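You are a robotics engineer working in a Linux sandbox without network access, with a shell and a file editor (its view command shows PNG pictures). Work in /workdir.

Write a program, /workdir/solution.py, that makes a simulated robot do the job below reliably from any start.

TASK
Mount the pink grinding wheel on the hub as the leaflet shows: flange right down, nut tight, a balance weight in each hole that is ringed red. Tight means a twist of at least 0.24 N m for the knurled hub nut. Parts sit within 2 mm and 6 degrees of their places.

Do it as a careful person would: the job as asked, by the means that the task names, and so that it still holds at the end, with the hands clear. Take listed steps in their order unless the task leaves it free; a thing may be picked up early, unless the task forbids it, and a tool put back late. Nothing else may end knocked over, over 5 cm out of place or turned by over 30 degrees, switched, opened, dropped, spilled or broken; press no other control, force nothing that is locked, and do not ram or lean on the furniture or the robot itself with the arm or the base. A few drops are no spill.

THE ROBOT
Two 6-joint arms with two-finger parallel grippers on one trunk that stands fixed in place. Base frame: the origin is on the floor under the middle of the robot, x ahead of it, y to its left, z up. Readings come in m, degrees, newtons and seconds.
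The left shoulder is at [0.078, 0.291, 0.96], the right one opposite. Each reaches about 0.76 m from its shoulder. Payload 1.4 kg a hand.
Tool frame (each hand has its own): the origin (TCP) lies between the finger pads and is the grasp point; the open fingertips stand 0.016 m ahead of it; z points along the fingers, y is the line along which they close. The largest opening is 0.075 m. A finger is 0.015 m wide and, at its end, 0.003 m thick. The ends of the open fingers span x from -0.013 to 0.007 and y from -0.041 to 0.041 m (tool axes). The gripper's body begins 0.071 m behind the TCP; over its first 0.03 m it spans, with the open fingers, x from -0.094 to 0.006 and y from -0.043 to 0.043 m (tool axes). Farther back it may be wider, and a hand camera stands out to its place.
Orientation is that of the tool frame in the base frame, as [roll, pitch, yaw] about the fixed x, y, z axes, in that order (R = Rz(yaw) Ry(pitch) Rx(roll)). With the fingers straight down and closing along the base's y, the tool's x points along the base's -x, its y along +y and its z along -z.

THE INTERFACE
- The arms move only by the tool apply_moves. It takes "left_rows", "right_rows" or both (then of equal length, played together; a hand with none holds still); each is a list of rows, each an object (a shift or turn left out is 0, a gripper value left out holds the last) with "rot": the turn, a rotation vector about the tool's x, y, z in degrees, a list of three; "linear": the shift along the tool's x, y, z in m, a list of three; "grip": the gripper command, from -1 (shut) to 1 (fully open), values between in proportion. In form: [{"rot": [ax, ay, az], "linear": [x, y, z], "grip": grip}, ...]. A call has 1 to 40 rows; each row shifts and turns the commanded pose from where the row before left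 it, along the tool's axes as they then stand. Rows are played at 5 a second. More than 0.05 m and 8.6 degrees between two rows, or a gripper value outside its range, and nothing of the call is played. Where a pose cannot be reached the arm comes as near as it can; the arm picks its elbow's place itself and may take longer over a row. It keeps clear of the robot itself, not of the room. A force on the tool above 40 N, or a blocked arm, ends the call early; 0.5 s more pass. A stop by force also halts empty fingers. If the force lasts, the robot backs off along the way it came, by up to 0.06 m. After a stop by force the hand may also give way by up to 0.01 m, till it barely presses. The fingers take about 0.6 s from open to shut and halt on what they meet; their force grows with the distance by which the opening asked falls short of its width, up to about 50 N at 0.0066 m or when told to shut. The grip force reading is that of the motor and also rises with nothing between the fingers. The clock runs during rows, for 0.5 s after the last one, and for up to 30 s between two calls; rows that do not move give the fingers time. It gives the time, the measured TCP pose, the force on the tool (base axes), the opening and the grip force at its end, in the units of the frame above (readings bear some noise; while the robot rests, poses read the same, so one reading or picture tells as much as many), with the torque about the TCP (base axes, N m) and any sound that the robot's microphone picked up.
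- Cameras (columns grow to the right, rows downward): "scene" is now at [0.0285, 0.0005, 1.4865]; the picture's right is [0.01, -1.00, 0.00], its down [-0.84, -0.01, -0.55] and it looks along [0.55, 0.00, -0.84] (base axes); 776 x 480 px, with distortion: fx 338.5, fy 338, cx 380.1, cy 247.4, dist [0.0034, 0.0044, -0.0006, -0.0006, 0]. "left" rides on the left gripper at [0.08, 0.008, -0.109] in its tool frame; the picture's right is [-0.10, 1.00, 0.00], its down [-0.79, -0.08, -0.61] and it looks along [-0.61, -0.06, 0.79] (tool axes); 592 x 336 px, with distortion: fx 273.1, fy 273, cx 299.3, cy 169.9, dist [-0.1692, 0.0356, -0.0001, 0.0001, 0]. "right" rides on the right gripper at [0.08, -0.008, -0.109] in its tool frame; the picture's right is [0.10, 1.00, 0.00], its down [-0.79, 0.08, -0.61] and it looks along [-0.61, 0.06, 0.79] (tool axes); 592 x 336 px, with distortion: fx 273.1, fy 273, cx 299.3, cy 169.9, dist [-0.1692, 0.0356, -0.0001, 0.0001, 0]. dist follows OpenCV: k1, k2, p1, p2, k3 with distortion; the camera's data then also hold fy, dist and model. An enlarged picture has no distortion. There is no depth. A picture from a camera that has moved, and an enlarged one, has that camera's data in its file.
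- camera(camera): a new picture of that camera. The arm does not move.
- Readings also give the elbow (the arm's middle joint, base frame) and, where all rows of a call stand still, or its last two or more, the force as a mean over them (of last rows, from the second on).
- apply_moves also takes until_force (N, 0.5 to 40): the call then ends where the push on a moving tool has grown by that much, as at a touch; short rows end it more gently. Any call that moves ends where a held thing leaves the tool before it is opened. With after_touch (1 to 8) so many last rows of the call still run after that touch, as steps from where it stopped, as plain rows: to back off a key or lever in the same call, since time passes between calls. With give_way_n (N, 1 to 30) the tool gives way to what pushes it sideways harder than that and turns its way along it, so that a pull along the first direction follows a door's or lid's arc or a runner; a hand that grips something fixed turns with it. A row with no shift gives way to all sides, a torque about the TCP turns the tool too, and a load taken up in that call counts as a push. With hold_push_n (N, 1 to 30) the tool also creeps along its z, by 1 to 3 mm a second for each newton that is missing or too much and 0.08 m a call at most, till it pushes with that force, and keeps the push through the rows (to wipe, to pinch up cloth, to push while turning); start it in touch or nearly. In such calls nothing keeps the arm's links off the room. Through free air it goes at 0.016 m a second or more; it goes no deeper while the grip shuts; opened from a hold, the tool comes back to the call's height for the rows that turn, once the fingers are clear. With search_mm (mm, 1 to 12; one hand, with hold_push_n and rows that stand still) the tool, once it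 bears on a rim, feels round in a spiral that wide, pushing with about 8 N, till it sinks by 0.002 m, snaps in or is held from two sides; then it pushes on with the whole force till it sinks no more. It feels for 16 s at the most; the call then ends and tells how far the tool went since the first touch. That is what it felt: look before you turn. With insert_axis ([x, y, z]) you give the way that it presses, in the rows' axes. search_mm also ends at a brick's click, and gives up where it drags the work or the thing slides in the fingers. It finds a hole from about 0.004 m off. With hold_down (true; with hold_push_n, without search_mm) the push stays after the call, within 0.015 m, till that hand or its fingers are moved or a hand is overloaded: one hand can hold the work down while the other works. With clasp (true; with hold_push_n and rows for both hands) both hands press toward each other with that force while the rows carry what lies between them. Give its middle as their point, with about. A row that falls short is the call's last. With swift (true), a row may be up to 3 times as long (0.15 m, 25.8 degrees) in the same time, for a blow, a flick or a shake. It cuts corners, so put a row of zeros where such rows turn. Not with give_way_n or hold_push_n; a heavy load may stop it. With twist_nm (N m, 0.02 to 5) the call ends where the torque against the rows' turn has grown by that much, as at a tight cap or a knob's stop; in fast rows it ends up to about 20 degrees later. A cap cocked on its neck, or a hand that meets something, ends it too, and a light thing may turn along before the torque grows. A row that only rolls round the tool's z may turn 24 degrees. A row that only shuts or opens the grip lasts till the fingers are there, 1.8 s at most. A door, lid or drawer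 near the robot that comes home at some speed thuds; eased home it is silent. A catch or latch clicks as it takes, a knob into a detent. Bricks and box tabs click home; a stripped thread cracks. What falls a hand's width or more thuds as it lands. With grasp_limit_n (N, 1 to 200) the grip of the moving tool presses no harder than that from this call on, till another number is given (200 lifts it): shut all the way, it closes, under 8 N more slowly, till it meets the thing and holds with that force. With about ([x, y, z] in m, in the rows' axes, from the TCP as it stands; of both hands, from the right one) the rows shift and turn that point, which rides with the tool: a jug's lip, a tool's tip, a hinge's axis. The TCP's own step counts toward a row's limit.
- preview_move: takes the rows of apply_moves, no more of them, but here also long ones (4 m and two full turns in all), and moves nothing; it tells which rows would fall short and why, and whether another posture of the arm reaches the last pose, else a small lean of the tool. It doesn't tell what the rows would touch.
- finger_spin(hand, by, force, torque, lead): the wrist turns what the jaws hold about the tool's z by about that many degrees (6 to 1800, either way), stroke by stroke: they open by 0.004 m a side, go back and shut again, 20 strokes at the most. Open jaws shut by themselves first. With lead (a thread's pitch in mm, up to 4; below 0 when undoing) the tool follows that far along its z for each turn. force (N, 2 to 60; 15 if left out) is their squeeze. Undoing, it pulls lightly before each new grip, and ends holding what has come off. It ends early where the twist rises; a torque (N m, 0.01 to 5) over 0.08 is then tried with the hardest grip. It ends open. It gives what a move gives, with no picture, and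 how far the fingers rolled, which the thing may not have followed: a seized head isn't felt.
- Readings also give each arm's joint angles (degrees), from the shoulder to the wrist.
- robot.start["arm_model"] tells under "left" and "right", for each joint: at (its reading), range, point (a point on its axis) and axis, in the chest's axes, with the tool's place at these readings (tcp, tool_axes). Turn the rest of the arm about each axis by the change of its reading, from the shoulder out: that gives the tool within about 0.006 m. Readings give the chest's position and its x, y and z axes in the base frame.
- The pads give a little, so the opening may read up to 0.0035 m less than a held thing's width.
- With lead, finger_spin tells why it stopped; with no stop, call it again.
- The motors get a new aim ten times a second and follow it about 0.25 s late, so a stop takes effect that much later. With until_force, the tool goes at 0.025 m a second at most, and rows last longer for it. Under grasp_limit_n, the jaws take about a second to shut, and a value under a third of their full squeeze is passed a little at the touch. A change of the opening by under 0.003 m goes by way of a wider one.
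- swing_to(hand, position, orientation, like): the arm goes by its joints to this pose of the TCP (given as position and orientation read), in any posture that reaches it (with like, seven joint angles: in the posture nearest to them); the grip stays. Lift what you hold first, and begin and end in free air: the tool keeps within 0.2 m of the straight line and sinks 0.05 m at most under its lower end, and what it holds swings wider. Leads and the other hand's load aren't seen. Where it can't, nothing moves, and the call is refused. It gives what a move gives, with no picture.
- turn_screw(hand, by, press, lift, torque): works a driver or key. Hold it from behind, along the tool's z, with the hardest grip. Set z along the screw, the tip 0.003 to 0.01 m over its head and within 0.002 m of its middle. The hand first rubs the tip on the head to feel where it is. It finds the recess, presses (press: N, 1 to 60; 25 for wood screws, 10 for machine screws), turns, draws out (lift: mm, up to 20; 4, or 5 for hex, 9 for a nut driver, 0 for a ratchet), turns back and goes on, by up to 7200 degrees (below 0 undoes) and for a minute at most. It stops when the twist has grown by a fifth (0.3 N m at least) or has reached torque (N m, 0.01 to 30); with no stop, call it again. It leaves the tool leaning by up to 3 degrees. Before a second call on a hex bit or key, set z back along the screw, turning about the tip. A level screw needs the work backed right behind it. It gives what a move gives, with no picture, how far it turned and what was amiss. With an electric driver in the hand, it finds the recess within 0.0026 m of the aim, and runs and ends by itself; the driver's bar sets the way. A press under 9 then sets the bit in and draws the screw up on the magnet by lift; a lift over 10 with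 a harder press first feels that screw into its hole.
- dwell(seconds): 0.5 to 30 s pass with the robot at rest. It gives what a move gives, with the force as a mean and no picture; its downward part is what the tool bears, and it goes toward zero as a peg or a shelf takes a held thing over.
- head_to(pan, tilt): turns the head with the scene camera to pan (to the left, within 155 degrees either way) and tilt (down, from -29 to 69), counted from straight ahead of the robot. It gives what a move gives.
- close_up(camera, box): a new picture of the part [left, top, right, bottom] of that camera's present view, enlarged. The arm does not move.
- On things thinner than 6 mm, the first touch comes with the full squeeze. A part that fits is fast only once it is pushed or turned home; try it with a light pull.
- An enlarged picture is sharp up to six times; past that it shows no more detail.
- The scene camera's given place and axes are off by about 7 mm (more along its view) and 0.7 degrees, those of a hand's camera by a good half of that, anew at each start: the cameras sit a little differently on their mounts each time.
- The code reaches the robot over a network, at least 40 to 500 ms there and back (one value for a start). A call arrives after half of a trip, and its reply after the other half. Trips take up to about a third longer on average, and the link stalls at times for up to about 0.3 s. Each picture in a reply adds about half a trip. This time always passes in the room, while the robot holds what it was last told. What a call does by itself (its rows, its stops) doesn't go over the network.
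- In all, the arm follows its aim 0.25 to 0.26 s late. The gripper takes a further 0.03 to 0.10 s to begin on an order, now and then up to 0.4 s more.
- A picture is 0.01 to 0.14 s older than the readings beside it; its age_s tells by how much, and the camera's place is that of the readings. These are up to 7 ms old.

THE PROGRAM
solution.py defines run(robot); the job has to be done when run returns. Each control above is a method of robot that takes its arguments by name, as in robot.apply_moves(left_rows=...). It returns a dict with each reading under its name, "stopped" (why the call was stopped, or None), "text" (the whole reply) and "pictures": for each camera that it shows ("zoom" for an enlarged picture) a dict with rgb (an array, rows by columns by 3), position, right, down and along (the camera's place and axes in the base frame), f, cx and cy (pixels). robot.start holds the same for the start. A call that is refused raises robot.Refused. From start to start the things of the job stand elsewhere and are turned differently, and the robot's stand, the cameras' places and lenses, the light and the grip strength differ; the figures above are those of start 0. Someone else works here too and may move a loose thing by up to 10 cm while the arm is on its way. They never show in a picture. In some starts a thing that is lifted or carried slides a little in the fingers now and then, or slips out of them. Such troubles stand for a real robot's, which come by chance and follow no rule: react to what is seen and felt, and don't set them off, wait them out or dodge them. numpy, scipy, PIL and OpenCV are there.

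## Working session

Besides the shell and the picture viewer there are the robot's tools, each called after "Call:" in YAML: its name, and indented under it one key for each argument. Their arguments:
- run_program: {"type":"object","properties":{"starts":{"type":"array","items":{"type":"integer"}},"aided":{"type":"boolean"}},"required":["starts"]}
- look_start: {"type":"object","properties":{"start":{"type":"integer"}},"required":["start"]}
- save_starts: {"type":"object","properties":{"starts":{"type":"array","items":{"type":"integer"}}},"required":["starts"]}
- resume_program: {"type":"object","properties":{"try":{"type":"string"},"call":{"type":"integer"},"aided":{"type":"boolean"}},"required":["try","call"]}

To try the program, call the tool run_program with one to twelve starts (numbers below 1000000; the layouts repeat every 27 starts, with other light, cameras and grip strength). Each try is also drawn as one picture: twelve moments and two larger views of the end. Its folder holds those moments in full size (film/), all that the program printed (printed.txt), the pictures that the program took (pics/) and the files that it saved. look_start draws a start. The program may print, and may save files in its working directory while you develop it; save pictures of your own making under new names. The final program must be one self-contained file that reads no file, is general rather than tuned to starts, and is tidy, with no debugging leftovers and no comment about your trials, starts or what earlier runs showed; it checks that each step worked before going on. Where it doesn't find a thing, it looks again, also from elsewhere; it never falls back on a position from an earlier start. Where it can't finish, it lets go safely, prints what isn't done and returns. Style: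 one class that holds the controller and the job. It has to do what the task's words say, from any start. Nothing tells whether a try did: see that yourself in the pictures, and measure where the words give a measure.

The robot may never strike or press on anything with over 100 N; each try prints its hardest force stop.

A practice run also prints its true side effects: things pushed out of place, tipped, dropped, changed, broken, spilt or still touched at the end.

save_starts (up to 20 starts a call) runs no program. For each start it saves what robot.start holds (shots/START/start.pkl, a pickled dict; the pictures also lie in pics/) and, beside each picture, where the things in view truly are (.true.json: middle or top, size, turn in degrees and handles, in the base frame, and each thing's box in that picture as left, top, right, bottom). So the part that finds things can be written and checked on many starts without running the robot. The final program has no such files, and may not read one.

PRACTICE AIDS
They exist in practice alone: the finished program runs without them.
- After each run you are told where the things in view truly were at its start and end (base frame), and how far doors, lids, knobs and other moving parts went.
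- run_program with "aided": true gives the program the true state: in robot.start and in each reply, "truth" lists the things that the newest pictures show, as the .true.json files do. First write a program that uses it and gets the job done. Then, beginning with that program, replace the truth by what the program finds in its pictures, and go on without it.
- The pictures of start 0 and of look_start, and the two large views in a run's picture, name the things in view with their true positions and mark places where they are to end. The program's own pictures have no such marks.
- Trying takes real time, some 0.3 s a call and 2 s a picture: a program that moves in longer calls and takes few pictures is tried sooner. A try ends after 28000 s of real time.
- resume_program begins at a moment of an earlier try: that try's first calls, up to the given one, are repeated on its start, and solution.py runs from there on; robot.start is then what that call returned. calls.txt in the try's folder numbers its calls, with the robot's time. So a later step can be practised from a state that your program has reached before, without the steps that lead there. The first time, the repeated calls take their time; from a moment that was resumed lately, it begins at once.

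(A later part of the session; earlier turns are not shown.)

```bash
cd /workdir; cat src/d_class.py
```

```text
# ---------------------------------------------------------------- the job

PARTS = ('wheel', 'flange', 'nut', 'first weight', 'second weight')
# Colour, radius and height of the blob that betrays a part, and how far off its axis that lies.
CUES = dict(hub=(BLUE, 0.05, 0.02, 0.05), wheel=(BLUE, 0.035, 0.074, 0.05),
            flange=(RED, 0.006, 0.01, 0.04), nut=(BLUE, 0.015, 0.012, 0.015),
            weight=(YELLOW, 0.007, 0.015, 0.012))
CRADLE = shape([(0, [(70, -74), (70, -30)])])    # from the middle of the wheel standing in it
BENCH_HEIGHT = 0.75    # where the search for the hub begins
MATCHED = 0.45    # least share of a shape's edges that counts as seeing it


# By part: the height of its origin above the bench when mounted, the width that is gripped,
# and the openings that go round it and that let go of it.
SEATS = dict(wheel=0.07, flange=0.078, nut=0.1, weight=0.081)
WEIGHTS = dict(wheel=4.2, flange=4.1, nut=0.6, weight=0.2)
WIDTHS = dict(wheel=0.016, flange=0.033, nut=0.031, weight=0.012)
OPENINGS = dict(wheel=0.044, flange=0.052, nut=0.048, weight=0.028)
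RELEASES = dict(wheel=0.044, flange=0.046, nut=0.044, weight=0.02)
# The rims that a part passes on its way down: how far above its seat it meets each,
# how far towards the flat it keeps there, and how well it has to be lined up (millimetres).
RIMS = dict(wheel=[(55.3, 0, 2), (15.5, 0, 0.6)], flange=[(39.3, 1.2, 0.8), (21, 0.3, 0.6)],
            nut=[(17.3, 0, 0.5)], weight=[(7, 0, 0.45)])
# Heights above the seat: where the hand aims, where it may let go, and where a part counts as on.
DEPTHS = dict(wheel=(6, 10, 4), flange=(-4, 2, 2.3), nut=(5, 10.5, 12), weight=(-3, 4, 2.5))
TWIST = 0.38    # newton metres, safely above the 0.24 that count as tight
MOST_TURNS = 12
MOST_TRIES = 8    # for each part


def kind(name):
    return name.split()[-1]


def grasps(name):
    """Tool poses in a part's frame, by turn about the part and by lean; the cost of each lean."""
    turns = np.arange(0, 360, 2.5 if name == 'wheel' else 7.5)[:, None]
    if name == 'wheel':
        leans = np.arange(-45, 46, 7.5)
        rim = (turn('z', turns) @ shift(-0.044) @ turn('z', leans) @ turn('y', 90) @ turn('z', 90)
               @ shift(0.002, 0, -0.0165))
        return np.vstack([rim, turn('x', 180) @ rim]), (leans / 40) ** 2
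    leans = np.arange(-50, 101, 5.0)
    lowest = dict(flange=12, nut=3.5, weight=10.5)[kind(name)]    # the fingertips' corner
    heights = lowest + 6.5 * np.cos(np.radians(leans)) + 7 * np.abs(np.sin(np.radians(leans)))
    return (np.array([shift(z=height / 1000) for height in heights]) @ leaning(turns, leans)
            @ shift(0.002, 0, -0.01), ((leans - 15) / 20) ** 2)


class WheelMounter:
    """Controller and job. A step that fails raises RuntimeError and is tried afresh."""

    def __init__(self, robot):
        self.robot = robot
        self.arms = [self.describe(name) for name in ('left', 'right')]
        self.note(robot.start)
        for arm in self.arms:
            arm.command = inverse(arm, arm.reading)
            arm.lens = as_view(robot.start['pictures'][arm.name], arm.reading)
        self.scene = as_view(robot.start['pictures']['scene'])
        self.shapes = {name: SHAPES[kind(name)] for name in ('hub', *PARTS)}
        self.poses = {}
        self.mounted = []
        self.ringed = []
        self.threaded = self.tight = False    # the nut
        self.bench = BENCH_HEIGHT
        self.cradle = []
        self.clutter = []

    def describe(self, name):
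        start = self.robot.start
        points = np.add(start['arm_model'][name]['point'], start['chest position'])
        return SimpleNamespace(
            name=name, base=np.r_[points[0, :2], points[1, 2]],
            zero=np.zeros(6), stand=np.eye(4), sightings=[],    # true pose against readings
            offset=np.eye(4),    # stand, as corrected by the latest look
            lag=np.array([0.5, 1.2, 1.0, 1.2, 1.3, 1.1]), bias=np.zeros(6),    # see sag and lead
            doubt=np.tile(np.eye(2) * 0.1, (6, 1, 1)),    # covariance of bias and lag
            kick=np.zeros((2, 6)),    # learnt extra for a tap, backwards and forwards
            engaged=False,    # whether the fingers have gone round a part and not yet backed out
            origin=None,    # offset and the part's pose when it was picked up
            held=None, hold=np.eye(4))    # the part in the hand, and its pose in the tool frame

    # ------------------------------------------------------------ moving

    def note(self, reply):
        self.state = reply
        for arm in self.arms:
            arm.reading = shift(*reply[arm.name + '_position'])
            angles = reply[arm.name + '_orientation']
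            arm.reading[:3, :3] = Rotation.from_euler('xyz', angles, degrees=True).as_matrix()

    @staticmethod
    def joints(arm):
        motors = inverse(arm, arm.reading)
        return motors - BACKLASH * np.tanh((arm.command - motors) / 0.15)

    def opening(self, arm):
        return self.state[arm.name + '_grip_width']

    def tool(self, arm, joints=None):
        """Where the tool truly is, now or at the given joint readings."""
        return arm.offset @ forward(arm, (self.joints(arm) if joints is None else joints) + arm.zero)

    def joints_for(self, arm, pose):
        return inverse(arm, inv(arm.offset) @ pose) - arm.zero

    @staticmethod
    def sag(arm, joints, push=0):
        """How far the command has to lie off the joints to hold them there, pushing down so hard."""
        if not arm.held:
            return arm.bias
        levers = np.degrees(jacobian(arm, joints, arm.hold)[2])
        return arm.bias + (WEIGHTS[kind(arm.held)] - push) * levers * SOFTNESS

    def nearest_joints(self, arm, pose):
        """Joint angles for a pose; at the arm's limits, its position counts before its turn."""
        def misfit(joints):
            return np.r_[gap(self.tool(arm, joints) @ arm.hold, goal) * (50, 50, 50, 1, 1, 0.5),
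                         100 * min(pedestal_gap(arm, joints) - 0.012, 0)]

        sag = self.sag(arm, self.joints(arm))
        low, high = LOWEST - sag + arm.lag + 1, HIGHEST - sag - arm.lag - 1
        exact, goal = self.joints_for(arm, pose), pose @ arm.hold
        start = np.clip(self.joints(arm) if np.isnan(exact).any() else exact, low, high)
        return least_squares(misfit, start, bounds=(low, high)).x

    def play(self, arm, commands, **options):
        """Sends one row for each of the commanded joint angles; gives why it stopped, if it did."""
        commands = np.vstack([arm.command, np.clip(commands, LOWEST + 0.5, HIGHEST - 0.5)])
        poses = forward(arm, commands)
        steps = [gap(np.eye(4), inv(a) @ b) for a, b in zip(poses, poses[1:])]
        rows = [dict(linear=step[:3].tolist(), rot=np.degrees(step[3:]).tolist()) for step in steps]
        for first in range(0, len(rows), 40):
            options[arm.name + '_rows'] = rows[first:first + 40]
            self.note(self.robot.apply_moves(**options))
            stopped = self.state['stopped'] or 'out of reach' in self.state['text'] and 'out of reach'
            if stopped:
                break
        arm.command = commands[-1]
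        lost = arm.held and self.opening(arm) < 0.004 and self.unload(arm)
        if stopped:
            self.take_command(arm)
        if lost:
            raise RuntimeError(f'the {lost} slipped out of the fingers')
        return stopped

    def take_command(self, arm):
        """After a stop, makes the commanded pose a known one again."""
        joints = self.joints(arm)
        arm.command = np.clip(joints + self.sag(arm, joints), LOWEST + 0.5, HIGHEST - 0.5)
        pose = forward(arm, arm.command)
        angles = Rotation.from_matrix(pose[:3, :3]).as_euler('xyz', degrees=True)
        with suppress(self.robot.Refused):
            self.note(self.robot.swing_to(hand=arm.name, position=pose[:3, 3].tolist(),
                                          orientation=angles.tolist(),
                                          like=self.state[arm.name + '_joint angles']))

    @staticmethod
    def pace(arm, commands, speed):
        """Rows that run the command through the given joint angles at an even pace."""
        commands = np.vstack([arm.command, commands])
        fine = np.vstack([np.linspace(a, b, 12) for a, b in zip(commands, commands[1:])])
        poses = forward(arm, fine)
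        steps = np.array([gap(a, b) for a, b in zip(poses, poses[1:])])
        way = np.maximum(norm(steps[:, :3], axis=1) / 0.035, norm(steps[:, 3:], axis=1) / 0.13)
        way = np.r_[0, np.cumsum(np.maximum(way, np.abs(np.diff(fine, axis=0)).max(1) / 9))]
        marks = np.linspace(0, way[-1], int(way[-1] / speed) + 3)[1:]
        return list(np.transpose([np.interp(marks, way, joint) for joint in fine.T]))

    def lead(self, arm, path):
        """Commands that keep ahead of a path by what friction holds back, and the last ways."""
        commands, ways = [], np.zeros(6)
        for a, b in zip(path, path[1:]):
            ways = np.where(np.abs(b - a) > 0.1, np.sign(b - a), ways)
            commands += [joints + self.sag(arm, joints) + arm.lag * ways for joints in (a, b)]
        return commands, ways

    def follow(self, arm, path, speed=1.0):
        """Takes the joints along a path through free air and leaves them at ease."""
        path = np.vstack([self.joints(arm), path])
        for share in (1, 0.4):
            commands, ways = self.lead(arm, path)
            rows = self.pace(arm, commands, speed * share)
            stopped = self.play(arm, rows + [rows[-1], rows[-1], path[-1] + self.sag(arm, path[-1])])
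            if not stopped:
                return self.learn(arm, path, ways, rows[-1])
            distances = norm(path - self.joints(arm), axis=1)
            leg = (distances[:-1] + distances[1:] - norm(np.diff(path, axis=0), axis=1)).argmin()
            path = np.vstack([self.joints(arm), path[leg + 1:]])
        raise RuntimeError(f'the {arm.name} arm was {stopped}')

    def learn(self, arm, path, ways, command):
        """Updates bias and lag from how far the joints stayed behind at the end of a path."""
        joints = self.joints(arm)
        change = min(0.01 + 0.001 * np.ptp(path, axis=0).sum(), 0.08)
        arm.doubt += np.diag([2 if arm.held else 0.5, 1]) * change
        surprises = command - joints - self.sag(arm, joints) - arm.lag * ways
        for j in np.flatnonzero(ways):
            row, surprise = np.array([1, ways[j]]), surprises[j]
            if ((joints[j] - path[:, j]) * ways[j]).max() < 0.3:    # it never broke loose
                surprise = ways[j] * max(surprise * ways[j] - 0.3, 0)
            gain = arm.doubt[j] @ row / (row @ arm.doubt[j] @ row + 0.03)
            arm.bias[j] = np.clip(arm.bias[j] + gain[0] * surprise, -1.3, 1.3)
            arm.lag[j] = np.clip(arm.lag[j] + gain[1] * surprise, 0.2, 3)
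            arm.doubt[j] -= np.outer(gain, row @ arm.doubt[j])

    def tap(self, arm, step):
        """Moves stuck joints by a fraction of a degree with one short pulse of the command."""
        before, ways = self.joints(arm), np.sign(step)
        side = np.int32(step > 0), np.arange(6)
        rest = before + self.sag(arm, before)
        pulse = ways * (1.4 * arm.lag + arm.kick[side]) + 2.2 * step
        parts = [pulse * group for group in np.repeat(np.eye(2), 3, 1)]    # the wrist goes last
        self.play(arm, [rest] + [rest + on * part for part in parts if part.any() for on in (1, 0, 0)],
                  swift=True)
        missed = (step - self.joints(arm) + before) * ways
        stuck = missed > 0.8 * np.abs(step)
        arm.kick[side] = np.clip(arm.kick[side] + np.clip(1.2 * missed + 0.15 * stuck, -0.4, 0.4),
                                 -1, 2.5)

    def settle(self, arm, goal, across, upward=1.5, angle=2.0, look=None):
        """Brings the held part, or else the tool, within these millimetres and degrees of goal."""
        scale = np.diag(1 / np.r_[np.array([across, across, upward]) / 1000, np.radians([angle] * 3)])
        if arm.held:    # what counts is where a dip will take it
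            scale[:2, 2] = self.dip_step(arm, 1000 / across)[1][:2]
        for count in range(20):
            if look:
                look()
            joints, weighting = self.joints(arm), scale / max(1, count / 10)
            error = weighting @ gap(self.tool(arm) @ arm.hold, goal)
            slopes = weighting @ jacobian(arm, joints + arm.zero, arm.hold)
            step = self.easiest_step(slopes, error, joints + self.sag(arm, joints), arm.lag)
            if np.abs(error).max() < 1 or not step.any():
                break
            if np.abs(step).max() > 1.2:
                self.follow(arm, joints + step * (np.abs(step) > 0.4), 0.4)
            else:
                self.tap(arm, step)
        if np.abs(error[:3]).max() > 4:
            raise RuntimeError(f'the {arm.name} hand does not get into place')

    @staticmethod
    def easiest_step(slopes, error, joints, lag):
        """The joint step that cancels an error with the fewest and the finest joints."""
        options = []
        for used in np.ndindex(*[2] * 6):
            part = slopes * used
            step = np.linalg.solve(part.T @ part + np.eye(6) * 0.05, part.T @ error)
            scatter = norm(part, axis=0) * (ROUGHNESS + 0.15 * np.minimum(np.abs(step), 1))
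            command = joints + step + np.sign(step) * (lag + 0.5)
            if not ((command > HIGHEST) & (step > 0) | (command < LOWEST) & (step < 0)).any():
                left = np.abs(error - part @ step)
                options.append((np.hypot(norm(left), norm(scatter)) + 4 * max(left.max() - 1, 0), step))
        return min(options, key=lambda option: option[0])[1]

    def line(self, arm, pose):
        """Joint angles along the straight line from the tool to a pose."""
        start = self.tool(arm)
        step = gap(start, pose)
        shares = np.linspace(0, 1, int(norm(step[:3]) / 0.04) + 2)[1:]
        return [self.nearest_joints(arm, moved(start, step * share)) for share in shares]

    def straight(self, arm, pose):
        self.follow(arm, self.line(arm, pose), 0.4)

    def dip_step(self, arm, depth):
        """The shoulder's turn that lowers the held part by depth, and the shift that it gives."""
        slope = jacobian(arm, self.joints(arm) + arm.zero, arm.hold)[:3, 1]
        return -depth / slope[2], -depth * slope / slope[2]

    def dip(self, arm, depth):
        """Lowers or lifts by the shoulder alone, so that friction keeps the other joints put."""
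        joints, command = self.joints(arm), arm.command.copy()
        command[1] = (joints + self.sag(arm, joints) + np.sign(depth) * arm.lag)[1]
        command[1] += self.dip_step(arm, depth)[0]
        self.play(arm, self.pace(arm, command, 0.1) + [command])

    def work_in(self, arm, goal, push=0):
        """Presses the held part towards a pose, wiggling the joints so that nothing sticks."""
        start, end = self.joints(arm), self.nearest_joints(arm, goal @ inv(arm.hold))
        rows = np.arange(1, 31)[:, None]
        wiggle = np.sin(2 * np.pi * (rows / (5, 1, 7.5, 6, 6, 5) + (0, 0.25, 0, 0, 0.25, 0.25)))
        fading = np.clip(np.minimum(rows, 30 - rows) / 4, 0, 1)
        self.play(arm, start + (end - start) * np.minimum(rows / 18, 1) + self.sag(arm, end, push)
                  + 1.3 * arm.lag * wiggle * fading)

    def ease(self, arm):
        """Takes all push off the arm where it stands."""
        joints = self.joints(arm)
        self.play(arm, self.pace(arm, joints + self.sag(arm, joints), 0.3))

    def room(self, arm, joints, opening, without, doubt=0):
        """How far the arm and its load stay from all things but one, at each set of joint angles.

        With doubt, points count as that much closer for each metre from the fingers' ends.
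        """
        def slack(points):
            return doubt * np.clip(norm(points, axis=-1) - 0.04, 0, 0.08)

        tools, hand = self.tool(arm, joints), hand_points(opening)
        if arm.held:
            hand = np.vstack([hand, carry(arm.hold, part_points(self.shapes[arm.held]))])
        posts, spikes = [(0, 0, 9, self.bench), PEDESTAL, *self.clutter], []
        for name in self.poses.keys() - {without}:
            posts += posts_of(self.shapes[name], self.poses[name])
            if name not in ('wheel', 'flange'):    # slim enough to get between the hand's points
                spikes += list(carry(self.poses[name], part_points(self.shapes[name])[-24::4]))
        spikes = carry(inv(tools), np.reshape(spikes, (-1, 3)))
        forearm = carry(arm.offset @ forearm_end(arm, joints + arm.zero), FOREARM_POINTS)
        return np.min([clearance(carry(tools, hand), posts, slack(hand)),
                       clearance(forearm, posts, 0.045),
                       (hand_distance(spikes, opening) - slack(spikes)).min(-1, initial=1)], 0)

    def travel(self, arm, goal):
        """Goes to joint angles by the lowest way that keeps hand and load clear of things."""
        start, raises = self.joints(arm), np.array(list(np.ndindex(6, 6)))
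        paths = np.array([[start, start + RAISE * a, goal + RAISE * b, goal] for a, b in raises])
        fine = np.hstack([np.linspace(paths[:, i], paths[:, i + 1], count, axis=1)
                          for i, count in enumerate((5, 30, 5))])
        room = self.room(arm, fine, self.opening(arm), arm.held)
        wanted = np.minimum(room[0, 0] + 0.001 * norm(fine - start, axis=2),
                            room[0, -1] + 0.001 * norm(fine - goal, axis=2))
        best = (1000 * (np.minimum(wanted, 0.04) - room).max(1) + raises.sum(1)).argmin()
        self.follow(arm, paths[best][[False, *(raises[best] > 0), True]], 0.7 if arm.held else 1)

    def park(self, arm):
        aside = np.array([np.sign(arm.base[1]) * 50, -5, 85, 80, 0, 0])
        if np.abs(self.joints(arm) - aside).max() > 8:
            self.travel(arm, aside)
        arm.offset = arm.stand

    def grip(self, arm, opening, force=200):
        """Sets the opening; at zero the fingers shut with at most that force."""
        rows = [dict(grip=min(opening / 0.0375 - 1, 1)), {}]
        self.note(self.robot.apply_moves(**{arm.name + '_rows': rows}, grasp_limit_n=force))
```

```bash
cd /workdir; cat src/g_handle.py
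```

```text
    # ------------------------------------------------------------ handling

    def home_in(self, arm, name, span):
        """Ties the arm to a loose part by a look with its camera."""
        body, pose = self.shapes[name], self.poses[name]
        others = [(self.shapes[other], self.poses[other]) for other in self.poses.keys() - {name}]
        if name == 'wheel' and tilt(pose) > 45:
            others.append((CRADLE, shift(*pose[:3, 3])))
        view = self.zoom_on(arm, body, pose, span)
        seen, matched, _ = locate([view], body, [pose], span, belief(span * 1000, 1.5), others)
        ray = (view['pose'] - seen)[:3, 3]
        if body['mark'] and ray[2] > 0.5 * norm(ray):    # the mark shows from above only
            seen = face_mark(view, body, seen, 3)
        if matched < MATCHED or np.degrees(norm(gap(pose, seen)[3:])) > 12:
            raise RuntimeError(f'the {name} is not where it was')
        arm.offset = shift(*pose[:3, 3] - seen[:3, 3]) @ arm.offset

    def pick(self, arm, name, grasp, span):
        """Grips a part that lies within span of where it was seen, and lifts it."""
        self.grip(arm, 0.075)
        goal, short = [self.tool(arm, self.nearest_joints(arm, self.poses[name] @ grasp @ shift(z=z)))
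                       for z in (0, -0.035)]
        lookout = shift(z=0.02) @ short
        edge_on = name == 'wheel'    # from the grasp itself its face does not show
        if edge_on:
            lookout = shift(z=0.03) @ lookout @ shift(y=0.09 * np.sign(goal[2, 1] - goal[0, 1] / 2))
        look = None if edge_on else lambda: self.home_in(arm, name, 0.008)
        self.travel(arm, self.nearest_joints(arm, lookout))
        self.home_in(arm, name, span)
        self.grip(arm, OPENINGS[kind(name)])
        self.straight(arm, short)
        self.settle(arm, short, 2.5, 5, look=look)
        arm.engaged = True
        self.straight(arm, goal @ shift(z=-0.001))
        self.settle(arm, goal, 1.5 if edge_on else 0.8, look=look)
        self.grip(arm, 0)
        if abs(self.opening(arm) + 0.001 - WIDTHS[kind(name)]) > 0.003:
            raise RuntimeError(f'the fingers missed the {name}')
        arm.held, arm.hold = name, inv(grasp)
        arm.origin = arm.offset, self.poses[name]
        self.lift(arm, self.poses[name][2, 3] + 0.055)

    def lift(self, arm, height):
        """Raises the held part straight up to that height."""
        goal = self.tool(arm) @ arm.hold
        goal[2, 3] = height
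        for _ in range(3):
            if (self.tool(arm) @ arm.hold)[2, 3] < height - 0.008:
                self.straight(arm, goal @ inv(arm.hold))

    def take_bearings(self, arm, span):
        """Ties the arm to the hub by a look at it and at what is on it."""
        body, hub, stack = self.shapes['hub'], self.poses['hub'], ['hub', *self.mounted[:2]]
        for name in stack[1:]:
            body = stacked(body, self.shapes[name], SEATS[name] * 1000)
        others = [(self.shapes[name], self.tool(arm) @ arm.hold if name == arm.held else pose)
                  for name, pose in self.poses.items() if name not in stack]
        for span in (span, 3 * span):
            views = [self.zoom_on(arm, self.shapes[stack[-1]], self.poses[stack[-1]], span)]
            known, prior = hub, belief(span * 1000, 1)
            seen, matched, _ = locate(views, body, [hub], span, prior, others)
            if 'flange' in stack:    # the wheel has play, so the last word goes to the flange
                known, hidden_by = self.poses['flange'], [*others, (body, seen)]
                seen = seen @ shift(z=SEATS['flange'])
                seen, _, _ = refine(views, self.shapes['flange'], seen, seen, prior, hidden_by, [3] * 3)
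            if matched > MATCHED:
                arm.offset = known @ inv(seen) @ arm.offset
                return
        raise RuntimeError(f'the {arm.name} camera does not find the hub')

    def check_hold(self, arm, span):
        """Finds how the part now lies in the fingers."""
        body, tool = self.shapes[arm.held], self.tool(arm)
        guess = tool @ arm.hold
        others = [(self.shapes[name], self.poses[name]) for name in ('hub', *self.mounted)]
        for span, swivels in ((span, [0]), (0.02, [-30, -15, 0, 15, 30])):
            view = self.zoom_on(None if arm.held == 'wheel' else arm, body, guess, span)
            prior = belief((span * 1000, 1.5, span * 1000), (3, 8, 3), tool)
            pose, matched, _ = locate([view], body, tool @ turn('y', swivels) @ arm.hold, span,
                                      prior, others)
            if matched > MATCHED:
                arm.hold = inv(tool) @ pose
                return
        raise RuntimeError(f'the {arm.held} does not show in the fingers')

    def sight(self, arm):
        """Takes a fresh look at the held part, and at the hub unless the part hides it."""
        with suppress(RuntimeError):
            self.take_bearings(arm, 0.005)
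        self.check_hold(arm, 0.005)

    def is_past(self, arm, rim):
        away = (self.tool(arm) @ arm.hold - rim)[:3, 3] * 1000
        return away[2] < -2.3 and norm(away[:2]) < 4 + 5 * RIMS[kind(arm.held)][0][2]

    def enter(self, arm, rim, across):
        """Lines the held part up over a rim that it meets in that pose, and lets it past."""
        for _ in range(5):
            above = shift(*(0, 0, -0.001) - self.dip_step(arm, 0.0045)[1]) @ rim
            self.settle(arm, above, across, 2.5, 1.5, lambda: self.sight(arm))
            self.dip(arm, 0.012)
            self.sight(arm)
            if self.is_past(arm, rim):
                return
            self.work_in(arm, self.tool(arm) @ arm.hold, 2.5)
            self.sight(arm)
            if self.is_past(arm, rim):
                return self.ease(arm)
            self.straight(arm, shift(z=0.012) @ self.tool(arm))
        raise RuntimeError(f'the {arm.held} does not go on')

    @staticmethod
    def unload(arm):
        """Forgets the hand's load; gives its name."""
        name, arm.held, arm.hold = arm.held, None, np.eye(4)
        arm.bias, arm.doubt = np.zeros(6), np.tile(np.eye(2) * 0.1, (6, 1, 1))
        return name

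    def release(self, arm):
        self.poses[arm.held] = self.tool(arm) @ arm.hold
        self.ease(arm)
        name = self.unload(arm)
        self.ease(arm)
        self.grip(arm, RELEASES[kind(name)])
        self.back_out(arm)

    def back_out(self, arm):
        self.straight(arm, self.tool(arm) @ shift(z=-0.035))
        arm.engaged = False

    def place(self, arm, end):
        """Carries the held part to the hub and lets it down as far as it goes."""
        seat, (aim, enough, _) = self.seat(arm.held), DEPTHS[kind(arm.held)]
        end = shift(*(seat - end)[:3, 3]) @ end
        rims = [(shift(*self.poses['hub'][:2, 0] * aside / 1000, height / 1000) @ end, across)
                for height, aside, across in RIMS[kind(arm.held)]]
        over = shift(z=0.025) @ rims[0][0] @ inv(arm.hold)
        arm.offset = arm.stand
        self.travel(arm, self.nearest_joints(arm, shift(z=0.03) @ over))
        self.straight(arm, over)
        self.take_bearings(arm, 0.015)
        self.check_hold(arm, 0.015)
        for rim, across in rims:
            self.enter(arm, rim, across)
        for _ in range(3):
            if (self.tool(arm) @ arm.hold - seat)[2, 3] > enough / 1000:
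                self.work_in(arm, shift(z=aim / 1000) @ end)
                self.sight(arm)
        self.release(arm)

    def set_down(self, arm, pose):
        """Puts the held part down on the bench, feeling for it."""
        self.travel(arm, self.nearest_joints(arm, shift(z=0.06) @ pose @ inv(arm.hold)))
        self.straight(arm, shift(z=0.015) @ pose @ inv(arm.hold))
        for depth in (0, 0.007, 0.014, 0.021):
            self.work_in(arm, shift(z=-depth) @ pose)
            if (self.tool(arm) @ arm.hold - pose)[2, 3] > 0.005 - depth:
                break
        self.release(arm)
```

```bash
cd /workdir; cat src/e_look.py src/f_plan.py
```

```text
    # ------------------------------------------------------------ looking

    def zoom(self, arm, middle, radius):
        """Enlarged view of a ball around middle, by an arm's camera or (None) the scene's."""
        whole = dict(arm.lens, pose=self.tool(arm) @ arm.lens['pose']) if arm else self.scene
        size = np.array(whole['rgb'].shape[1::-1])
        depth = max((middle - whole['pose'][:3, 3]) @ whole['pose'][:3, 2], 0.05)
        half = size * np.clip(radius * whole['f'] / depth / size[1], 1 / 12, 0.48)
        centre = np.clip(project(whole, middle), half, size - half)
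        box = np.r_[centre - half, centre + half].round().astype(int).tolist()
        picture = self.robot.close_up(camera=arm.name if arm else 'scene', box=box)
        view = dict(picture['pictures']['zoom'], pose=whole['pose'])
        view['fingers'] = np.zeros(view['rgb'].shape[:2], np.uint8)
        for hand in [arm] if arm else self.arms:
            for piece in hand_pieces(self.opening(hand))[:-2 if arm else None]:
                view['fingers'] |= patch(view, project(view, carry(self.tool(hand), piece)))
        return view

    def zoom_on(self, arm, body, pose, span):
        points = carry(pose, part_points(body))
        middle = (points.min(0) + points.max(0)) / 2
        return self.zoom(arm, middle, norm(points - middle, axis=1).max() + span)

    def overview(self, pan=0):
        """Parks the arms and pictures the part of the bench that they can reach."""
        for arm in self.arms:
            self.park(arm)
        self.note(self.robot.head_to(pan=pan, tilt=55))
        self.scene = as_view(self.robot.camera(camera='scene')['pictures']['scene'])
        return self.zoom(None, np.array([0.5, 0.05, self.bench]), 0.3)

    def restings(self, name):
        """Poses in which a part may rest over a point of the bench, the usual ones first."""
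        spins = turn('z', np.arange(0, 360, 12))
        return dict(
            hub=[[turn('z', 180)]],
            wheel=[shift(z=0.074) @ spins[:15] @ turn('y', 90), [shift(z=0.008)]],
            flange=[spins[:4]],
            nut=[[np.eye(4)]],
            weight=[[np.eye(4)], spins @ shift(-0.014, 0, 0.006) @ turn('y', 90)])[kind(name)]

    def examine(self, name, view, pixel):
        """Fits a part at a spot of the overview: its pose and the share of edges matched."""
        _, _, height, span = CUES[kind(name)]
        body, spot = self.shapes[name], on_level(view, pixel, self.bench + height)
        close = self.zoom(None, spot, 1.9 * span)
        prior = belief((30, 30, 4) if span < 0.02 else 30, (1.5, 1.5, 30))
        fits = []
        for restings in self.restings(name):
            guesses = [shift(*spot[:2], self.bench) @ resting for resting in restings]
            cradled = name == 'wheel' and tilt(guesses[0]) > 45
            others = [(CRADLE, shift(*guesses[0][:3, 3]))] if cradled else []
            pose, matched, _ = locate([close], body, guesses, span, prior, others)
            if body['mark']:
                pose = face_mark(close, body, pose)
                pose, matched, _ = refine([close], body, pose, upright(pose), prior)
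            fits.append((pose, matched))
        return max(fits, key=lambda fit: fit[1])

    def find(self, name, view):
        """Looks for a part among the blobs of its colour that nothing known explains."""
        colour, radius, _, _ = CUES[kind(name)]
        places = on_level(view, np.indices(view['rgb'].shape[1::-1]).T, self.bench)[..., :2]
        within = np.any([norm(places - arm.base[:2], axis=2) < 0.78 for arm in self.arms], 0)
        values = tint(view, colour) * (within & ~self.leaflet(view))
        for other, pose in self.poses.items():
            values *= ~patch(view, project(view, carry(pose, part_points(self.shapes[other]))))
        for pixel in spots(values, radius * view['f'] / 0.85, 5):
            pose, matched = self.examine(name, view, pixel)
            if matched > MATCHED:
                self.poses[name] = pose
                return True
        return False

    @staticmethod
    def leaflet(view):
        """Mask of the white card that stands behind the work."""
        grey = tint(view, (-1, 1, 0), 1.5)
        bright = cv2.morphologyEx(tint(view, (0, 1, 0)), cv2.MORPH_TOPHAT, np.ones((61, 61)))
        white = (grey > np.percentile(grey, 85) - 0.1) & (bright > 0.3)
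        white[0] = True    # closes the outline where the picture cuts it
        cards = regions(white, 31)
        return patch(view, cards[0]) if cards else np.zeros(white.shape, bool)

    def survey(self):
        """Finds the hub, how far the job has got, the loose parts and what else is in the way."""
        self.poses = {name: pose for name, pose in self.poses.items()
                      if name in ('hub', *self.mounted)}
        for pan in (0, 20, -20):
            view = self.overview(pan)
            if 'hub' not in self.poses and not self.find('hub', view):
                continue
            self.bench = self.poses['hub'][2, 3]
            self.take_stock()
            for name in PARTS:
                if name not in self.poses:
                    self.find(name, view)
            self.note_clutter(view)
            if len(self.poses) == len(self.shapes):
                break

    def note_clutter(self, view):
        """Covers the leaflet, the block and the wheel's cradle with posts."""
        card = self.leaflet(view)
        foot = [(u, np.flatnonzero(card[:, u])[-1]) for u in np.flatnonzero(card.any(0))[::20]]
        self.clutter = [(x + 0.025 + height / 3, y, 0.03, self.bench + height + 0.04)
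                        for x, y, _ in on_level(view, foot, self.bench)
                        for height in (0, 0.08, 0.16, 0.24)]
        wood = tint(view, WOOD, 2) - tint(dict(rgb=cv2.medianBlur(view['rgb'], 101)), WOOD)
        for block in regions((wood - np.median(wood) > 0.26) & ~card, 15)[:4]:
            rim = on_level(view, block[::9], self.bench + 0.022)
            self.clutter += [(x, y, 0.004, z) for x, y, z in rim]
            for name in (self.poses.keys() - self.mounted) & {*PARTS[3:]}:    # these may stand in it
                foot = on_level(view, project(view, self.poses[name][:3, 3]), self.bench + 0.015)
                if (ConvexHull(rim[:, :2]).equations @ (*foot[:2], 1)).max() < -0.008:
                    self.poses[name][:3, 3] = foot
        if 'wheel' in self.poses and tilt(self.poses['wheel']) > 45:
            line = carry(self.poses['wheel'], [(0, y, 0) for y in (-0.05, -0.017, 0.017, 0.05)])
            self.cradle = [(x, y, 0.028, self.bench + 0.044) for x, y, _ in line]
        self.clutter += self.cradle

    def take_stock(self):
        """Counts the next part as mounted if the scene camera shows it in its place."""
        if 'flange' in self.mounted:    # it may turn within its play
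            self.poses['flange'] = self.inspect('flange')[0]
        for name in PARTS[len(self.mounted):][:1]:
            pose, down = self.inspect(name)
            if pose is not None:
                self.poses[name] = pose
            self.threaded = down and name == 'nut'
            if down and (name != 'nut' or self.tight):
                self.mounted.append(name)
        if 'flange' in self.mounted and not self.ringed:
            self.find_rings()

    def inspect(self, name):
        """A part's pose on the hub (None if it isn't there), and whether it is down."""
        seat, body, top = self.seat(name), self.shapes[name], RIMS[kind(name)][0][0] / 1000
        others = [(self.shapes[other], self.poses[other]) for other in ('hub', *self.mounted)
                  if other != name]
        guesses, degrees = [shift(z=top / 2) @ seat], 0.2
        if name in ('wheel', 'flange') and name not in self.mounted:    # these can jam askew
            spins, degrees = turn('z', np.arange(0, 360, 60)), 10
            guesses += list(guesses[0] @ spins @ turn('x', 12) @ inv(spins))
        view = self.zoom_on(None, body, guesses[0], top / 3)
        pose, _, _ = locate([view], body, guesses, top / 2, belief(10, (degrees, degrees, 3)), others)
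        ray = (pose - view['pose'])[:3, 3]
        pose = shift(*ray * ((seat - pose)[:2, 3] @ ray[:2]) / (ray[:2] @ ray[:2])) @ pose
        prior = belief((0.05, 2, 5), (degrees, degrees, 3))
        pose, matched, _ = refine([view], body, pose, pose, prior, others)
        _, aside, height = (pose - seat)[:3, 3] * 1000
        log('INSPECT',name,'q %.2f aside %.1f height %.1f tilt %.1f yaw %.1f'%(matched,aside,height,tilt(pose),heading(inv(seat)@pose)))
        there = matched > 0.55 and abs(aside) < 1.5 + 150 * top
        if name in self.mounted or there and -4 < height < DEPTHS[kind(name)][2] and tilt(pose) < 3:
            rest = shift(z=height / 1000 * (name == 'nut' and not self.tight))
            return seat @ rest @ turn('z', heading(inv(seat) @ pose)), True
        return pose if there and height > 0 else None, False

    def find_rings(self):
        """Notes which holes of the mounted flange are ringed red."""
        pose = self.poses['flange']
        circle = carry(turn('z', np.arange(0, 360, 20)), [(5.2, 0, 10)])[:, 0]
        reds = redness(self.zoom_on(None, self.shapes['flange'], pose, 0.005), pose,
                       [circle + (x, y, 0) for x, y in FLANGE_HOLES])
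        log('REDS',reds)
        self.ringed = [FLANGE_HOLES[i] for i in np.argsort(reds)[-2:]]

    def calibrate(self, arm):
        """Learns from the fingers where the camera sits, and from the hub where the arm is."""
        self.grip(arm, 0.075)
        hub, body = self.poses['hub'], self.shapes['hub']
        azimuths, leans = np.meshgrid(np.arange(-90, 91, 5), (20, 30, 40))
        poses = shift(*hub[:3, 3] + (0, 0, 0.06)) @ leaning(azimuths, leans) @ shift(0.03, 0, -0.17)
        for roll in (-30, 30, 0, -50, 50):
            options = self.joints_for(arm, poses).reshape(-1, 6)
            ease = np.minimum(margin(options), 15) - np.nan_to_num(abs(options[:, 5] - roll))
            self.travel(arm, options[ease.argmax()])
            if not arm.sightings and not self.find_fingers(arm):
                continue
            wrist = self.tool(arm) @ inv(HAND)
            errors = [0] if arm.sightings else [-12, -6, 0, 6, 12]
            guesses = [wrist @ turn('x', x) @ turn('y', y) @ inv(wrist) @ hub
                       for x in errors for y in errors]
            for view_span, span in ((0.04 + max(errors) / 300, 0.03), (0.005, 0.005)):
                view = self.zoom_on(arm, body, np.mean(guesses, 0), view_span)
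                seen, matched, _ = locate([view], body, guesses, span, belief(30, 6))
                guesses = [seen]
            if matched > 0.6:
                self.reconcile(arm, seen, hub)
            if len(arm.sightings) == 2:
                break
        self.park(arm)
        if not arm.sightings:
            raise RuntimeError(f'the {arm.name} camera does not find the hub')

    def find_fingers(self, arm):
        tool = self.tool(arm)
        view = self.zoom(arm, carry(tool, (-0.01, 0, -0.01)), 0.036)
        view.pop('fingers')
        seen, matched, _ = locate([view], finger_shape(self.opening(arm)), [tool], 0.025,
                                  belief(10, 0.1))
        if matched > MATCHED:
            arm.lens['pose'] = inv(seen) @ view['pose']
        return matched > MATCHED

    def reconcile(self, arm, seen, known):
        """Fits the arm's joint zeros and place to all its sightings of things known."""
        arm.sightings.append((self.joints(arm), inv(self.tool(arm)) @ seen, known))
        scale = 1 / np.r_[[0.002] * 3, np.radians([0.6] * 3)]

        def misfit(x):
            return np.concatenate([x[:6] / 2, x[6:] / 0.015] + [
                gap(shift(*x[6:]) @ forward(arm, joints + x[:6]) @ relative, pose) * scale
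                for joints, relative, pose in arm.sightings])

        best = least_squares(misfit, np.zeros(9)).x
        arm.zero = best[:6]
        arm.offset = arm.stand = shift(*best[6:])

    # ------------------------------------------------------------ planning

    def awkwardness(self, name, poses, opening, rise=0.05):
        """For each arm, the cost of working at tool poses: near joint limits or other things."""
        stations = np.array([poses, poses @ shift(z=-0.035), shift(z=rise) @ poses])
        costs = np.zeros((len(self.arms), *poses.shape[:-2]))
        for arm, cost in zip(self.arms, costs):
            joints = self.joints_for(arm, stations)
            spare = np.fmin(margin(joints).min(0), 500 * pedestal_gap(arm, joints[0]) - 2)
            cost += np.exp((8 - spare) / 3.5)
            near = spare > -15
            if near.any():
                room = self.room(arm, joints[:, near], opening, name, 0.15).min(0)
                cost[near] += (np.exp((0.004 - room) / 0.002)
                               + ((joints[0, near, 4:] / (70, 120)) ** 2).sum(1))
        return costs

    def plan(self, name):
        """Cheapest way to carry a part: cost, arm, grasp, and the part's pose at the end.

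        Only the flange has to end at a given turn; it may be set down on the way for a new grip.
        """
        start, (options, lean_costs) = self.poses[name], grasps(name)
        seats, cants = self.seat(name) @ options, [0]
        if name == 'wheel':
            cants = [0, -5, 5]    # the play in its cradle extends the reach
            # Unless it hangs straight down it swivels; held aslant it leaves room under the hand.
            lean_costs = lean_costs + (norm((start @ options - start)[..., :2, 3], axis=2)
                                       * (tilt(start) > 45) / 0.012) ** 2
            seats = seats @ turn('x', 3 * seats[..., 2, 1])
            seats[..., 2, 3] += 0.009
        taking = lean_costs + np.min([
            self.awkwardness(name, start @ options @ turn('x', cant), OPENINGS[kind(name)]) + abs(cant)
            for cant in cants], 0)
        giving = self.awkwardness(name, seats, RELEASES[kind(name)])
        ways = [(seats, giving, turns, 0) for turns in range(1 if name == 'flange' else len(options))]
        for spot in self.free_spots(name) if name == 'flange' else ():
            stops = spot @ options
            stopping = self.awkwardness(name, stops, OPENINGS[name])
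            ways += [(stops, stopping, turns,
                      10 + (np.roll(stopping, -turns, 1) + giving + lean_costs).min())
                     for turns in range(len(options))]
        totals = np.array([taking + np.roll(costs, -turns, 1) + rest for _, costs, turns, rest in ways])
        way, arm, i, j = np.unravel_index(totals.argmin(), totals.shape)
        tools, _, turns, _ = ways[way]
        end = np.roll(tools, -turns, 0)[i, j] @ inv(options[i, j])
        return totals.min(), self.arms[arm], options[i, j], end

    def pair_weights(self):
        """Pairs the two weights with the two holes in the easier way."""
        pairings, costs = (self.ringed, self.ringed[::-1]), []
        for self.ringed in pairings:
            costs.append(sum(self.plan(name)[0] for name in PARTS[3:] if name in self.poses))
        self.ringed = pairings[np.argmin(costs)]

    def free_spots(self, name):
        """Clear places on the bench, in easy reach and among the things that stand there."""
        posts = np.array(self.clutter + [post for other in self.poses.keys() - {name}
                                         for post in posts_of(self.shapes[other], self.poses[other])])
        things = np.array([pose[:2, 3] for pose in self.poses.values()] + [c[:2] for c in self.cradle])
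        places = np.stack(np.meshgrid(*np.linspace(things.min(0), things.max(0), 30).T), -1)
        places = places.reshape(-1, 2)
        space = (norm(places[:, None] - posts[:, :2], axis=2) - posts[:, 2]).min(1)
        reach = np.min([abs(norm(places - arm.base[:2], axis=1) - 0.4) for arm in self.arms], 0)
        merit = np.minimum(space, 0.075) - 0.1 * reach - 0.1 * np.abs(places[:, 1])
        places = places[np.argsort(-merit)][space[np.argsort(-merit)] > 0.05]
        for _ in range(4):
            if len(places):
                yield shift(*places[0], self.bench)
                places = places[norm(places - places[0], axis=1) > 0.09]

    def seat(self, name):
        if kind(name) == 'weight':
            x, y = self.ringed[PARTS.index(name) - 3]
            return self.poses['flange'] @ shift(x / 1000, y / 1000, SEATS['weight'] - SEATS['flange'])
        return self.poses['hub'] @ shift(z=SEATS[name])
```

```bash
cd /workdir; cat src/h_nut.py src/i_job.py; cat tools/dev.py; cat tools/build.sh; cat tools/lg.sh; cat tools/dips.py
```

```text
    # ------------------------------------------------------------ the nut

    def longest_stroke(self):
        """The arm, and its grasps in clockwise order, that turn the nut farthest in one go."""
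        options, lean_costs = grasps('nut')
        free = self.awkwardness('nut', self.poses['nut'] @ options, OPENINGS['nut'], 0.02) < 4
        strokes = []
        for arm, first, lean in np.argwhere(free):
            turns = first - np.arange(len(options))
            turns = turns[:free[arm, turns, lean].argmin()]
            strokes.append((len(turns) - 3 * lean_costs[lean], self.arms[arm], options[turns, lean]))
        return max(strokes, key=lambda stroke: stroke[0])[1:]

    def twist_to(self, arm, poses, limit):
        """Turns the gripped nut through tool poses: the torque then read, or None if stopped."""
        commands, _ = self.lead(arm, np.vstack([self.joints(arm), self.joints_for(arm, poses)]))
        if not self.play(arm, self.pace(arm, commands[1:], 1) + [commands[-1]] * 2, twist_nm=limit):
            return self.state[arm.name + '_moment'][2]

    def stroke(self, arm, poses, enough):
        """One clockwise stroke with the nut gripped anew; as twist_to.

        Given a torque that is enough, it goes step by step and ends there.
        """
        self.grip(arm, 0)
        if abs(self.opening(arm) - WIDTHS['nut']) > 0.003:
            raise RuntimeError('the fingers missed the nut')
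        for part in poses[1:, None] if enough else [poses[1:]]:
            torque = self.twist_to(arm, part, 2 * TWIST if enough else TWIST / 2)
            if torque is None or enough and torque > enough:
                break
        self.ease(arm)
        self.grip(arm, OPENINGS['nut'])
        return torque

    def screw(self):
        """Runs the nut down its thread and tightens it."""
        arm, grips = self.longest_stroke()
        self.grip(arm, OPENINGS['nut'])
        self.travel(arm, self.joints_for(arm, self.poses['nut'] @ grips[0] @ shift(z=-0.035)))
        self.take_bearings(arm, 0.02)
        arm.engaged = True
        self.straight(arm, self.poses['nut'] @ grips[0])
        idle, enough = [0.15], None    # what the joints' friction alone makes the torque read
        for _ in range(int(MOST_TURNS * 48 / len(grips))):
            self.settle(arm, self.poses['nut'] @ grips[0], 2.5, 2, 3, lambda: self.follow_nut(arm))
            poses = self.poses['nut'] @ grips
            torque = self.stroke(arm, shift(z=-0.001) @ poses, enough)
            if enough and torque is not None and torque > enough:
                self.follow_nut(arm)
                self.tight = (self.poses['nut'] - self.seat('nut'))[2, 3] < 0.0015
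                return self.back_out(arm)
            if torque is None or torque > np.median(idle) + TWIST / 3:
                enough = np.median(idle) + TWIST
            else:
                idle, enough = idle + [torque], None
            reached = norm(poses - self.tool(arm), axis=(1, 2)).argmin()
            self.follow(arm, self.joints_for(arm, poses[reached::-1]))
        raise RuntimeError('the nut does not get tight')

    def follow_nut(self, arm):
        """Looks how far down its thread the nut has come."""
        self.take_bearings(arm, 0.006)
        guess = self.seat('nut')
        guess[2, 3] = self.poses['nut'][2, 3]
        view = self.zoom_on(arm, self.shapes['nut'], guess, 0.006)
        pose, matched, _ = locate([view], self.shapes['nut'], [guess], 0.004, belief((0.05, 0.05, 4), 0.3))
        if matched > 0.3:
            self.poses['nut'] = pose

    # ------------------------------------------------------------ the job

    def advance(self, name, tries):
        """Does the next thing that a part needs."""
        for missing in {'hub', name} - self.poses.keys():
            raise RuntimeError(f'the {missing} is nowhere to be seen')
        for arm in self.arms:
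            if not arm.sightings:
                self.calibrate(arm)
        if name == 'nut' and self.threaded:
            return self.screw()
        if name == 'first weight':
            self.pair_weights()
        cost, arm, grasp, end = self.plan(name)
        log('PLAN',name,'%.1f'%cost,arm.name,'lean %.0f'%(180-tilt(grasp)),self.joints_for(arm,self.poses[name]@grasp).round(),self.joints_for(arm,end@grasp).round(),end[:3,3]*1000)
        if cost > 1500:
            raise RuntimeError(f'there is no safe way to grip the {name}')
        self.pick(arm, name, grasp, min(0.015 + 0.005 * tries, 0.04))
        if norm((end - self.seat(name))[:2, 3]) < 0.01:
            self.place(arm, end)
        else:
            self.set_down(arm, end)

    def let_go(self, arm):
        """Frees a hand after a failed step; its load stays on the hub or goes back where it was."""
        if arm.held:
            rim = shift(z=RIMS[kind(arm.held)][0][0] / 1000) @ self.seat(arm.held)
            if self.is_past(arm, rim):
                return self.release(arm)
            self.lift(arm, rim[2, 3] + 0.02)
            arm.offset, pose = arm.origin
            self.set_down(arm, pose)
        elif arm.engaged:
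            self.grip(arm, max(self.opening(arm), min(self.opening(arm) + 0.015, 0.044)))
            self.back_out(arm)

    def work(self):
        tries = dict.fromkeys(PARTS, 0)
        while max(tries.values()) <= MOST_TRIES:
            name = PARTS[len(self.mounted)]
            tries[name] += 1
            try:
                for arm in self.arms:
                    self.let_go(arm)
                self.survey()
                if len(self.mounted) == len(PARTS):
                    return print('Done: wheel, flange, nut and both weights are mounted.')
                name = PARTS[len(self.mounted)]
                if tries[name] <= MOST_TRIES:
                    self.advance(name, tries[name])
            except (RuntimeError, self.robot.Refused) as problem:
                log('PROBLEM',problem)
                print(f'While mounting the {name}: {problem}.')
        for arm in self.arms:
            with suppress(RuntimeError, self.robot.Refused):
                self.let_go(arm)
                self.park(arm)
        print('Not mounted:', ', '.join(PARTS[len(self.mounted):]))


def run(robot):
    WheelMounter(robot).work()

# ======== dev hooks
import pickle,time,traceback,os
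np.set_printoptions(precision=2,suppress=True,linewidth=200)
_LOG=[None];_N=[0];_M=[None];_FITS=[]
def log(*a):
    if _LOG[0] is None: _LOG[0]=open('log.txt','w')
    print(f'[{_N[0]} t{_M[0].state["t"] if _M[0] else 0}]',*a,file=_LOG[0],flush=True)
def mm(step): return np.r_[step[:3]*1000,np.degrees(step[3:])].round(1)
class _Count:
    def __init__(s,r): s.r=r;s.start=r.start;s.Refused=r.Refused
    def __getattr__(s,n):
        def f(**k):
            _N[0]+=1
            r=getattr(s.r,n)(**k)
            extra=[l for l in r.get('text','').split('\n') if l and not l.startswith(('t:','stops so','left_','right_','chest','head pan','left joints','right joints'))]
            if extra and n not in('close_up','camera'): log('TEXT',n,extra)
            if r.get('truth'): s.truth=r['truth']
            return r
        return f
_init=WheelMounter.__init__
def _i(self,robot):
    _LOG[0]=None;_N[0]=0;_init(self,_Count(robot));_M[0]=self
WheelMounter.__init__=_i
_locate=locate
def locate(views,body,guesses,span,prior,others=()):
    r=_locate(views,body,guesses,span,prior,others)
    nm=([k for k,v in _M[0].shapes.items() if v is body]+['x'])[0].split()[-1]
    log('  fit',nm,'q %.2f'%r[1],'d',mm(gap(guesses[0],r[0])),'at',(r[0][:3,3]*1000).round(1),'tilt %.1f'%tilt(r[0]))
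    ims=[]
    for v in views:
        im=v['rgb'][...,::-1].copy()
        for P,c in((guesses[0],(255,0,255)),(r[0],(0,255,0))):
            for u,w in outline(v,body,P,others)[1][::(3 if c[0] else 1)]:
                if 0<=u<im.shape[1]-1 and 0<=w<im.shape[0]-1: im[int(w):int(w)+2,int(u):int(u)+2]=c
        ims.append(cv2.resize(im,(592,336)) if len(views)>1 else im)
    cv2.imwrite('fit%04d_%s.jpg'%(_N[0],nm),np.hstack(ims))
    if KEEP: pickle.dump(([{k:x for k,x in v.items() if k not in('toned','edges')} for v in views],body,guesses,span,prior,others),open('fit%04d_%s.pkl'%(_N[0],nm),'wb'))
    return r
KEEP=False
def _wrap(name,after=None,before=None):
    f=getattr(WheelMounter,name,None)
    if f is None: return
    def g(self,*a,**k):
        b=before(self,*a,**k) if before else None
        r=f(self,*a,**k)
        if after: after(self,r,b,*a,**k)
        return r
    setattr(WheelMounter,name,g)
_wrap('tap',lambda s,r,b,arm,step:log('    tap',step,'got',s.joints(arm)-b),lambda s,arm,step:s.joints(arm))
_wrap('follow',lambda s,r,b,arm,path,*a,**k:log('    follow',arm.name[0],len(np.atleast_2d(path)),s.joints(arm).round(0),'err',s.joints(arm)-np.atleast_2d(path)[-1],'bias',arm.bias.round(1),'lag',arm.lag.round(1)))
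_wrap('settle',lambda s,r,b,arm,goal,*a,**k:log('  settle',_N[0]-b,'calls, left',mm(gap(s.tool(arm)@arm.hold,goal))),lambda *a,**k:_N[0])
def _sight(s,r,b,arm):
    r=s.tool(arm)@arm.hold;S=s.seat(arm.held);log('  SIGHT from seat',mm(gap(S,r))[:3],'axis',np.degrees(r[:2,2]*np.sign(r[2,2])-S[:2,2]).round(1),'yaw %.1f'%heading(inv(S)@r))
_wrap('sight',_sight)
_wrap('dip',lambda s,r,b,arm,d:log('    dip',d,'got',s.joints(arm)-b,'lead',arm.command-s.joints(arm)-s.sag(arm,s.joints(arm))),lambda s,arm,d:s.joints(arm))
_wrap('work_in',lambda s,r,b,arm,*d:log('    work_in',d[1:],'got',s.joints(arm)-b,'lead',arm.command-s.joints(arm)-s.sag(arm,s.joints(arm))),lambda s,arm,*d:s.joints(arm))
_wrap('twist_to',lambda s,r,b,arm,p,*k:log('  TWIST',len(p),r if r is None else round(r,2),'Mz',s.state[arm.name+'_moment'][2],'nut h %.1f'%((s.poses['nut']-s.seat('nut'))[2,3]*1000)))
_wrap('seated',lambda s,r,b,n:log('SEATED',n,r))
_wrap('grip',lambda s,r,b,arm,*a,**k:log('  grip',a,s.opening(arm),s.state[arm.name+'_grasp_force']))
_wrap('reconcile',lambda s,r,b,arm,*a:log('  reconcile',arm.zero,arm.offset[:3,3]*1000,'res',[mm(gap(s.tool(arm,q)@x,p)) for q,x,p in arm.sightings]))
for _n in('survey','calibrate','pick','place','screw','set_down','release'):
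    _wrap(_n,None,lambda s,*a,_n=_n,**k:log(_n.upper(),[getattr(x,'name',x) for x in a if not isinstance(x,np.ndarray)]))
def checkpoint(m,tag):
    pickle.dump({k:v for k,v in m.__dict__.items() if k not in('robot','state')},open(f'cp_{tag}.pkl','wb'));log('CHECKPOINT',tag)
def restore(robot,path,n=0):
    m=WheelMounter.__new__(WheelMounter);m.__dict__=pickle.load(open(path,'rb'));m.robot=_Count(robot);m.state=robot.start;_M[0]=m;_N[0]=n;return m
def truth(m,cam='scene',names=('wheel','flange','nut','weight')):
    r=m.robot.camera(camera=cam);t=r.get('truth') or []
    t=t['things'] if isinstance(t,dict) else t
    for x in t:
        if x['name'].split()[-1] in names: log('TRUTH',x['name'],x['centre'],'yaw',x['yaw'],'tilt',x['tilt'])
def _cp(m,tag):
    d={k:v for k,v in m.__dict__.items() if k not in('robot','state')};d['state']={k:v for k,v in m.state.items() if k!='pictures'}
    pickle.dump(d,open(f'cp{_N[0]:04d}_{tag}.pkl','wb'))
_wrap('advance',None,lambda s,name,*a:_cp(s,name.split()[0]))
import re
_play=WheelMounter.play;_take=WheelMounter.take_command;_LAST=[None]
def _p(self,arm,commands,**o):
    _LAST[0]=np.vstack([arm.command,commands]);return _play(self,arm,commands,**o)
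def _t(self,arm):
    txt=self.state['text'];r=re.search(r'in row (\d+)',txt)
    if 'torque grew' not in txt:
        k=int(r.group(1)) if r else len(_LAST[0])-1
        log('  STOPPED at',self.joints(arm).round(1),'F',self.state[arm.name+'_wrist_force'],'rows',len(_LAST[0])-1,_LAST[0][max(k-2,0):k+1,1:4].round(1).tolist())
    _take(self,arm)
    if 'torque grew' not in txt: log('  RESYNC at',self.joints(arm).round(1),'cmd',arm.command.round(1),'F',self.state[arm.name+'_wrist_force'])
WheelMounter.play=_p;WheelMounter.take_command=_t
#!/bin/bash
# build.sh            -> final solution.py
# build.sh dev [e.py] -> with logging hooks (and an experiment's run())
cd /workdir
if [ "$1" = dev ]; then cat src/*.py tools/dev.py $2 > solution.py; else cat src/*.py > solution.py; fi
python3 -c "import ast;ast.parse(open('solution.py').read())"
#!/bin/bash
# lg.sh RUN START FROM_PATTERN [exclude regex] : log from first match on
sed -n "/$3/,\$p" /workdir/runs/$1_start$2/log.txt | grep -Ev "${4:-^$}" | sed 's/  */ /g; s/\[ /[/g; s/ \]/]/g' | cut -c1-${W:-150}
import glob,re,sys,numpy as np
num=lambda s:np.array([float(x) for x in re.findall(r'-?\d+\.?\d*',s)])
for d in sorted(sum([glob.glob(f'/workdir/runs/{r}_start*') for r in sys.argv[2:]],[])):
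    L=[l for l in open(d+'/log.txt') if re.search('PLAN|SIGHT|dip |work_in',l)];part=None;out=[]
    S=lambda l:num(l.split('seat')[1])[:5]
    f=lambda v:'%.1f/%.1f'%(np.hypot(*v[:2]),v[2])
    for i,l in enumerate(L):
        if 'PLAN' in l: part=l.split('PLAN')[1]
        if sys.argv[1] in part and 'dip ' in l and i+1<len(L) and 'SIGHT' in L[i+1] and 'SIGHT' in L[i-1]:
            o=('R' if 'right' in part else 'L')+f(S(L[i-1]))+'>'+f(S(L[i+1]))
            k=i+2
            while k+1<len(L) and 'work_in' in L[k] and 'SIGHT' in L[k+1]: o+='W'+f(S(L[k+1]));k+=2
            out.append(o)
    if out: print(d.split('start')[-1],' '.join(out))
```

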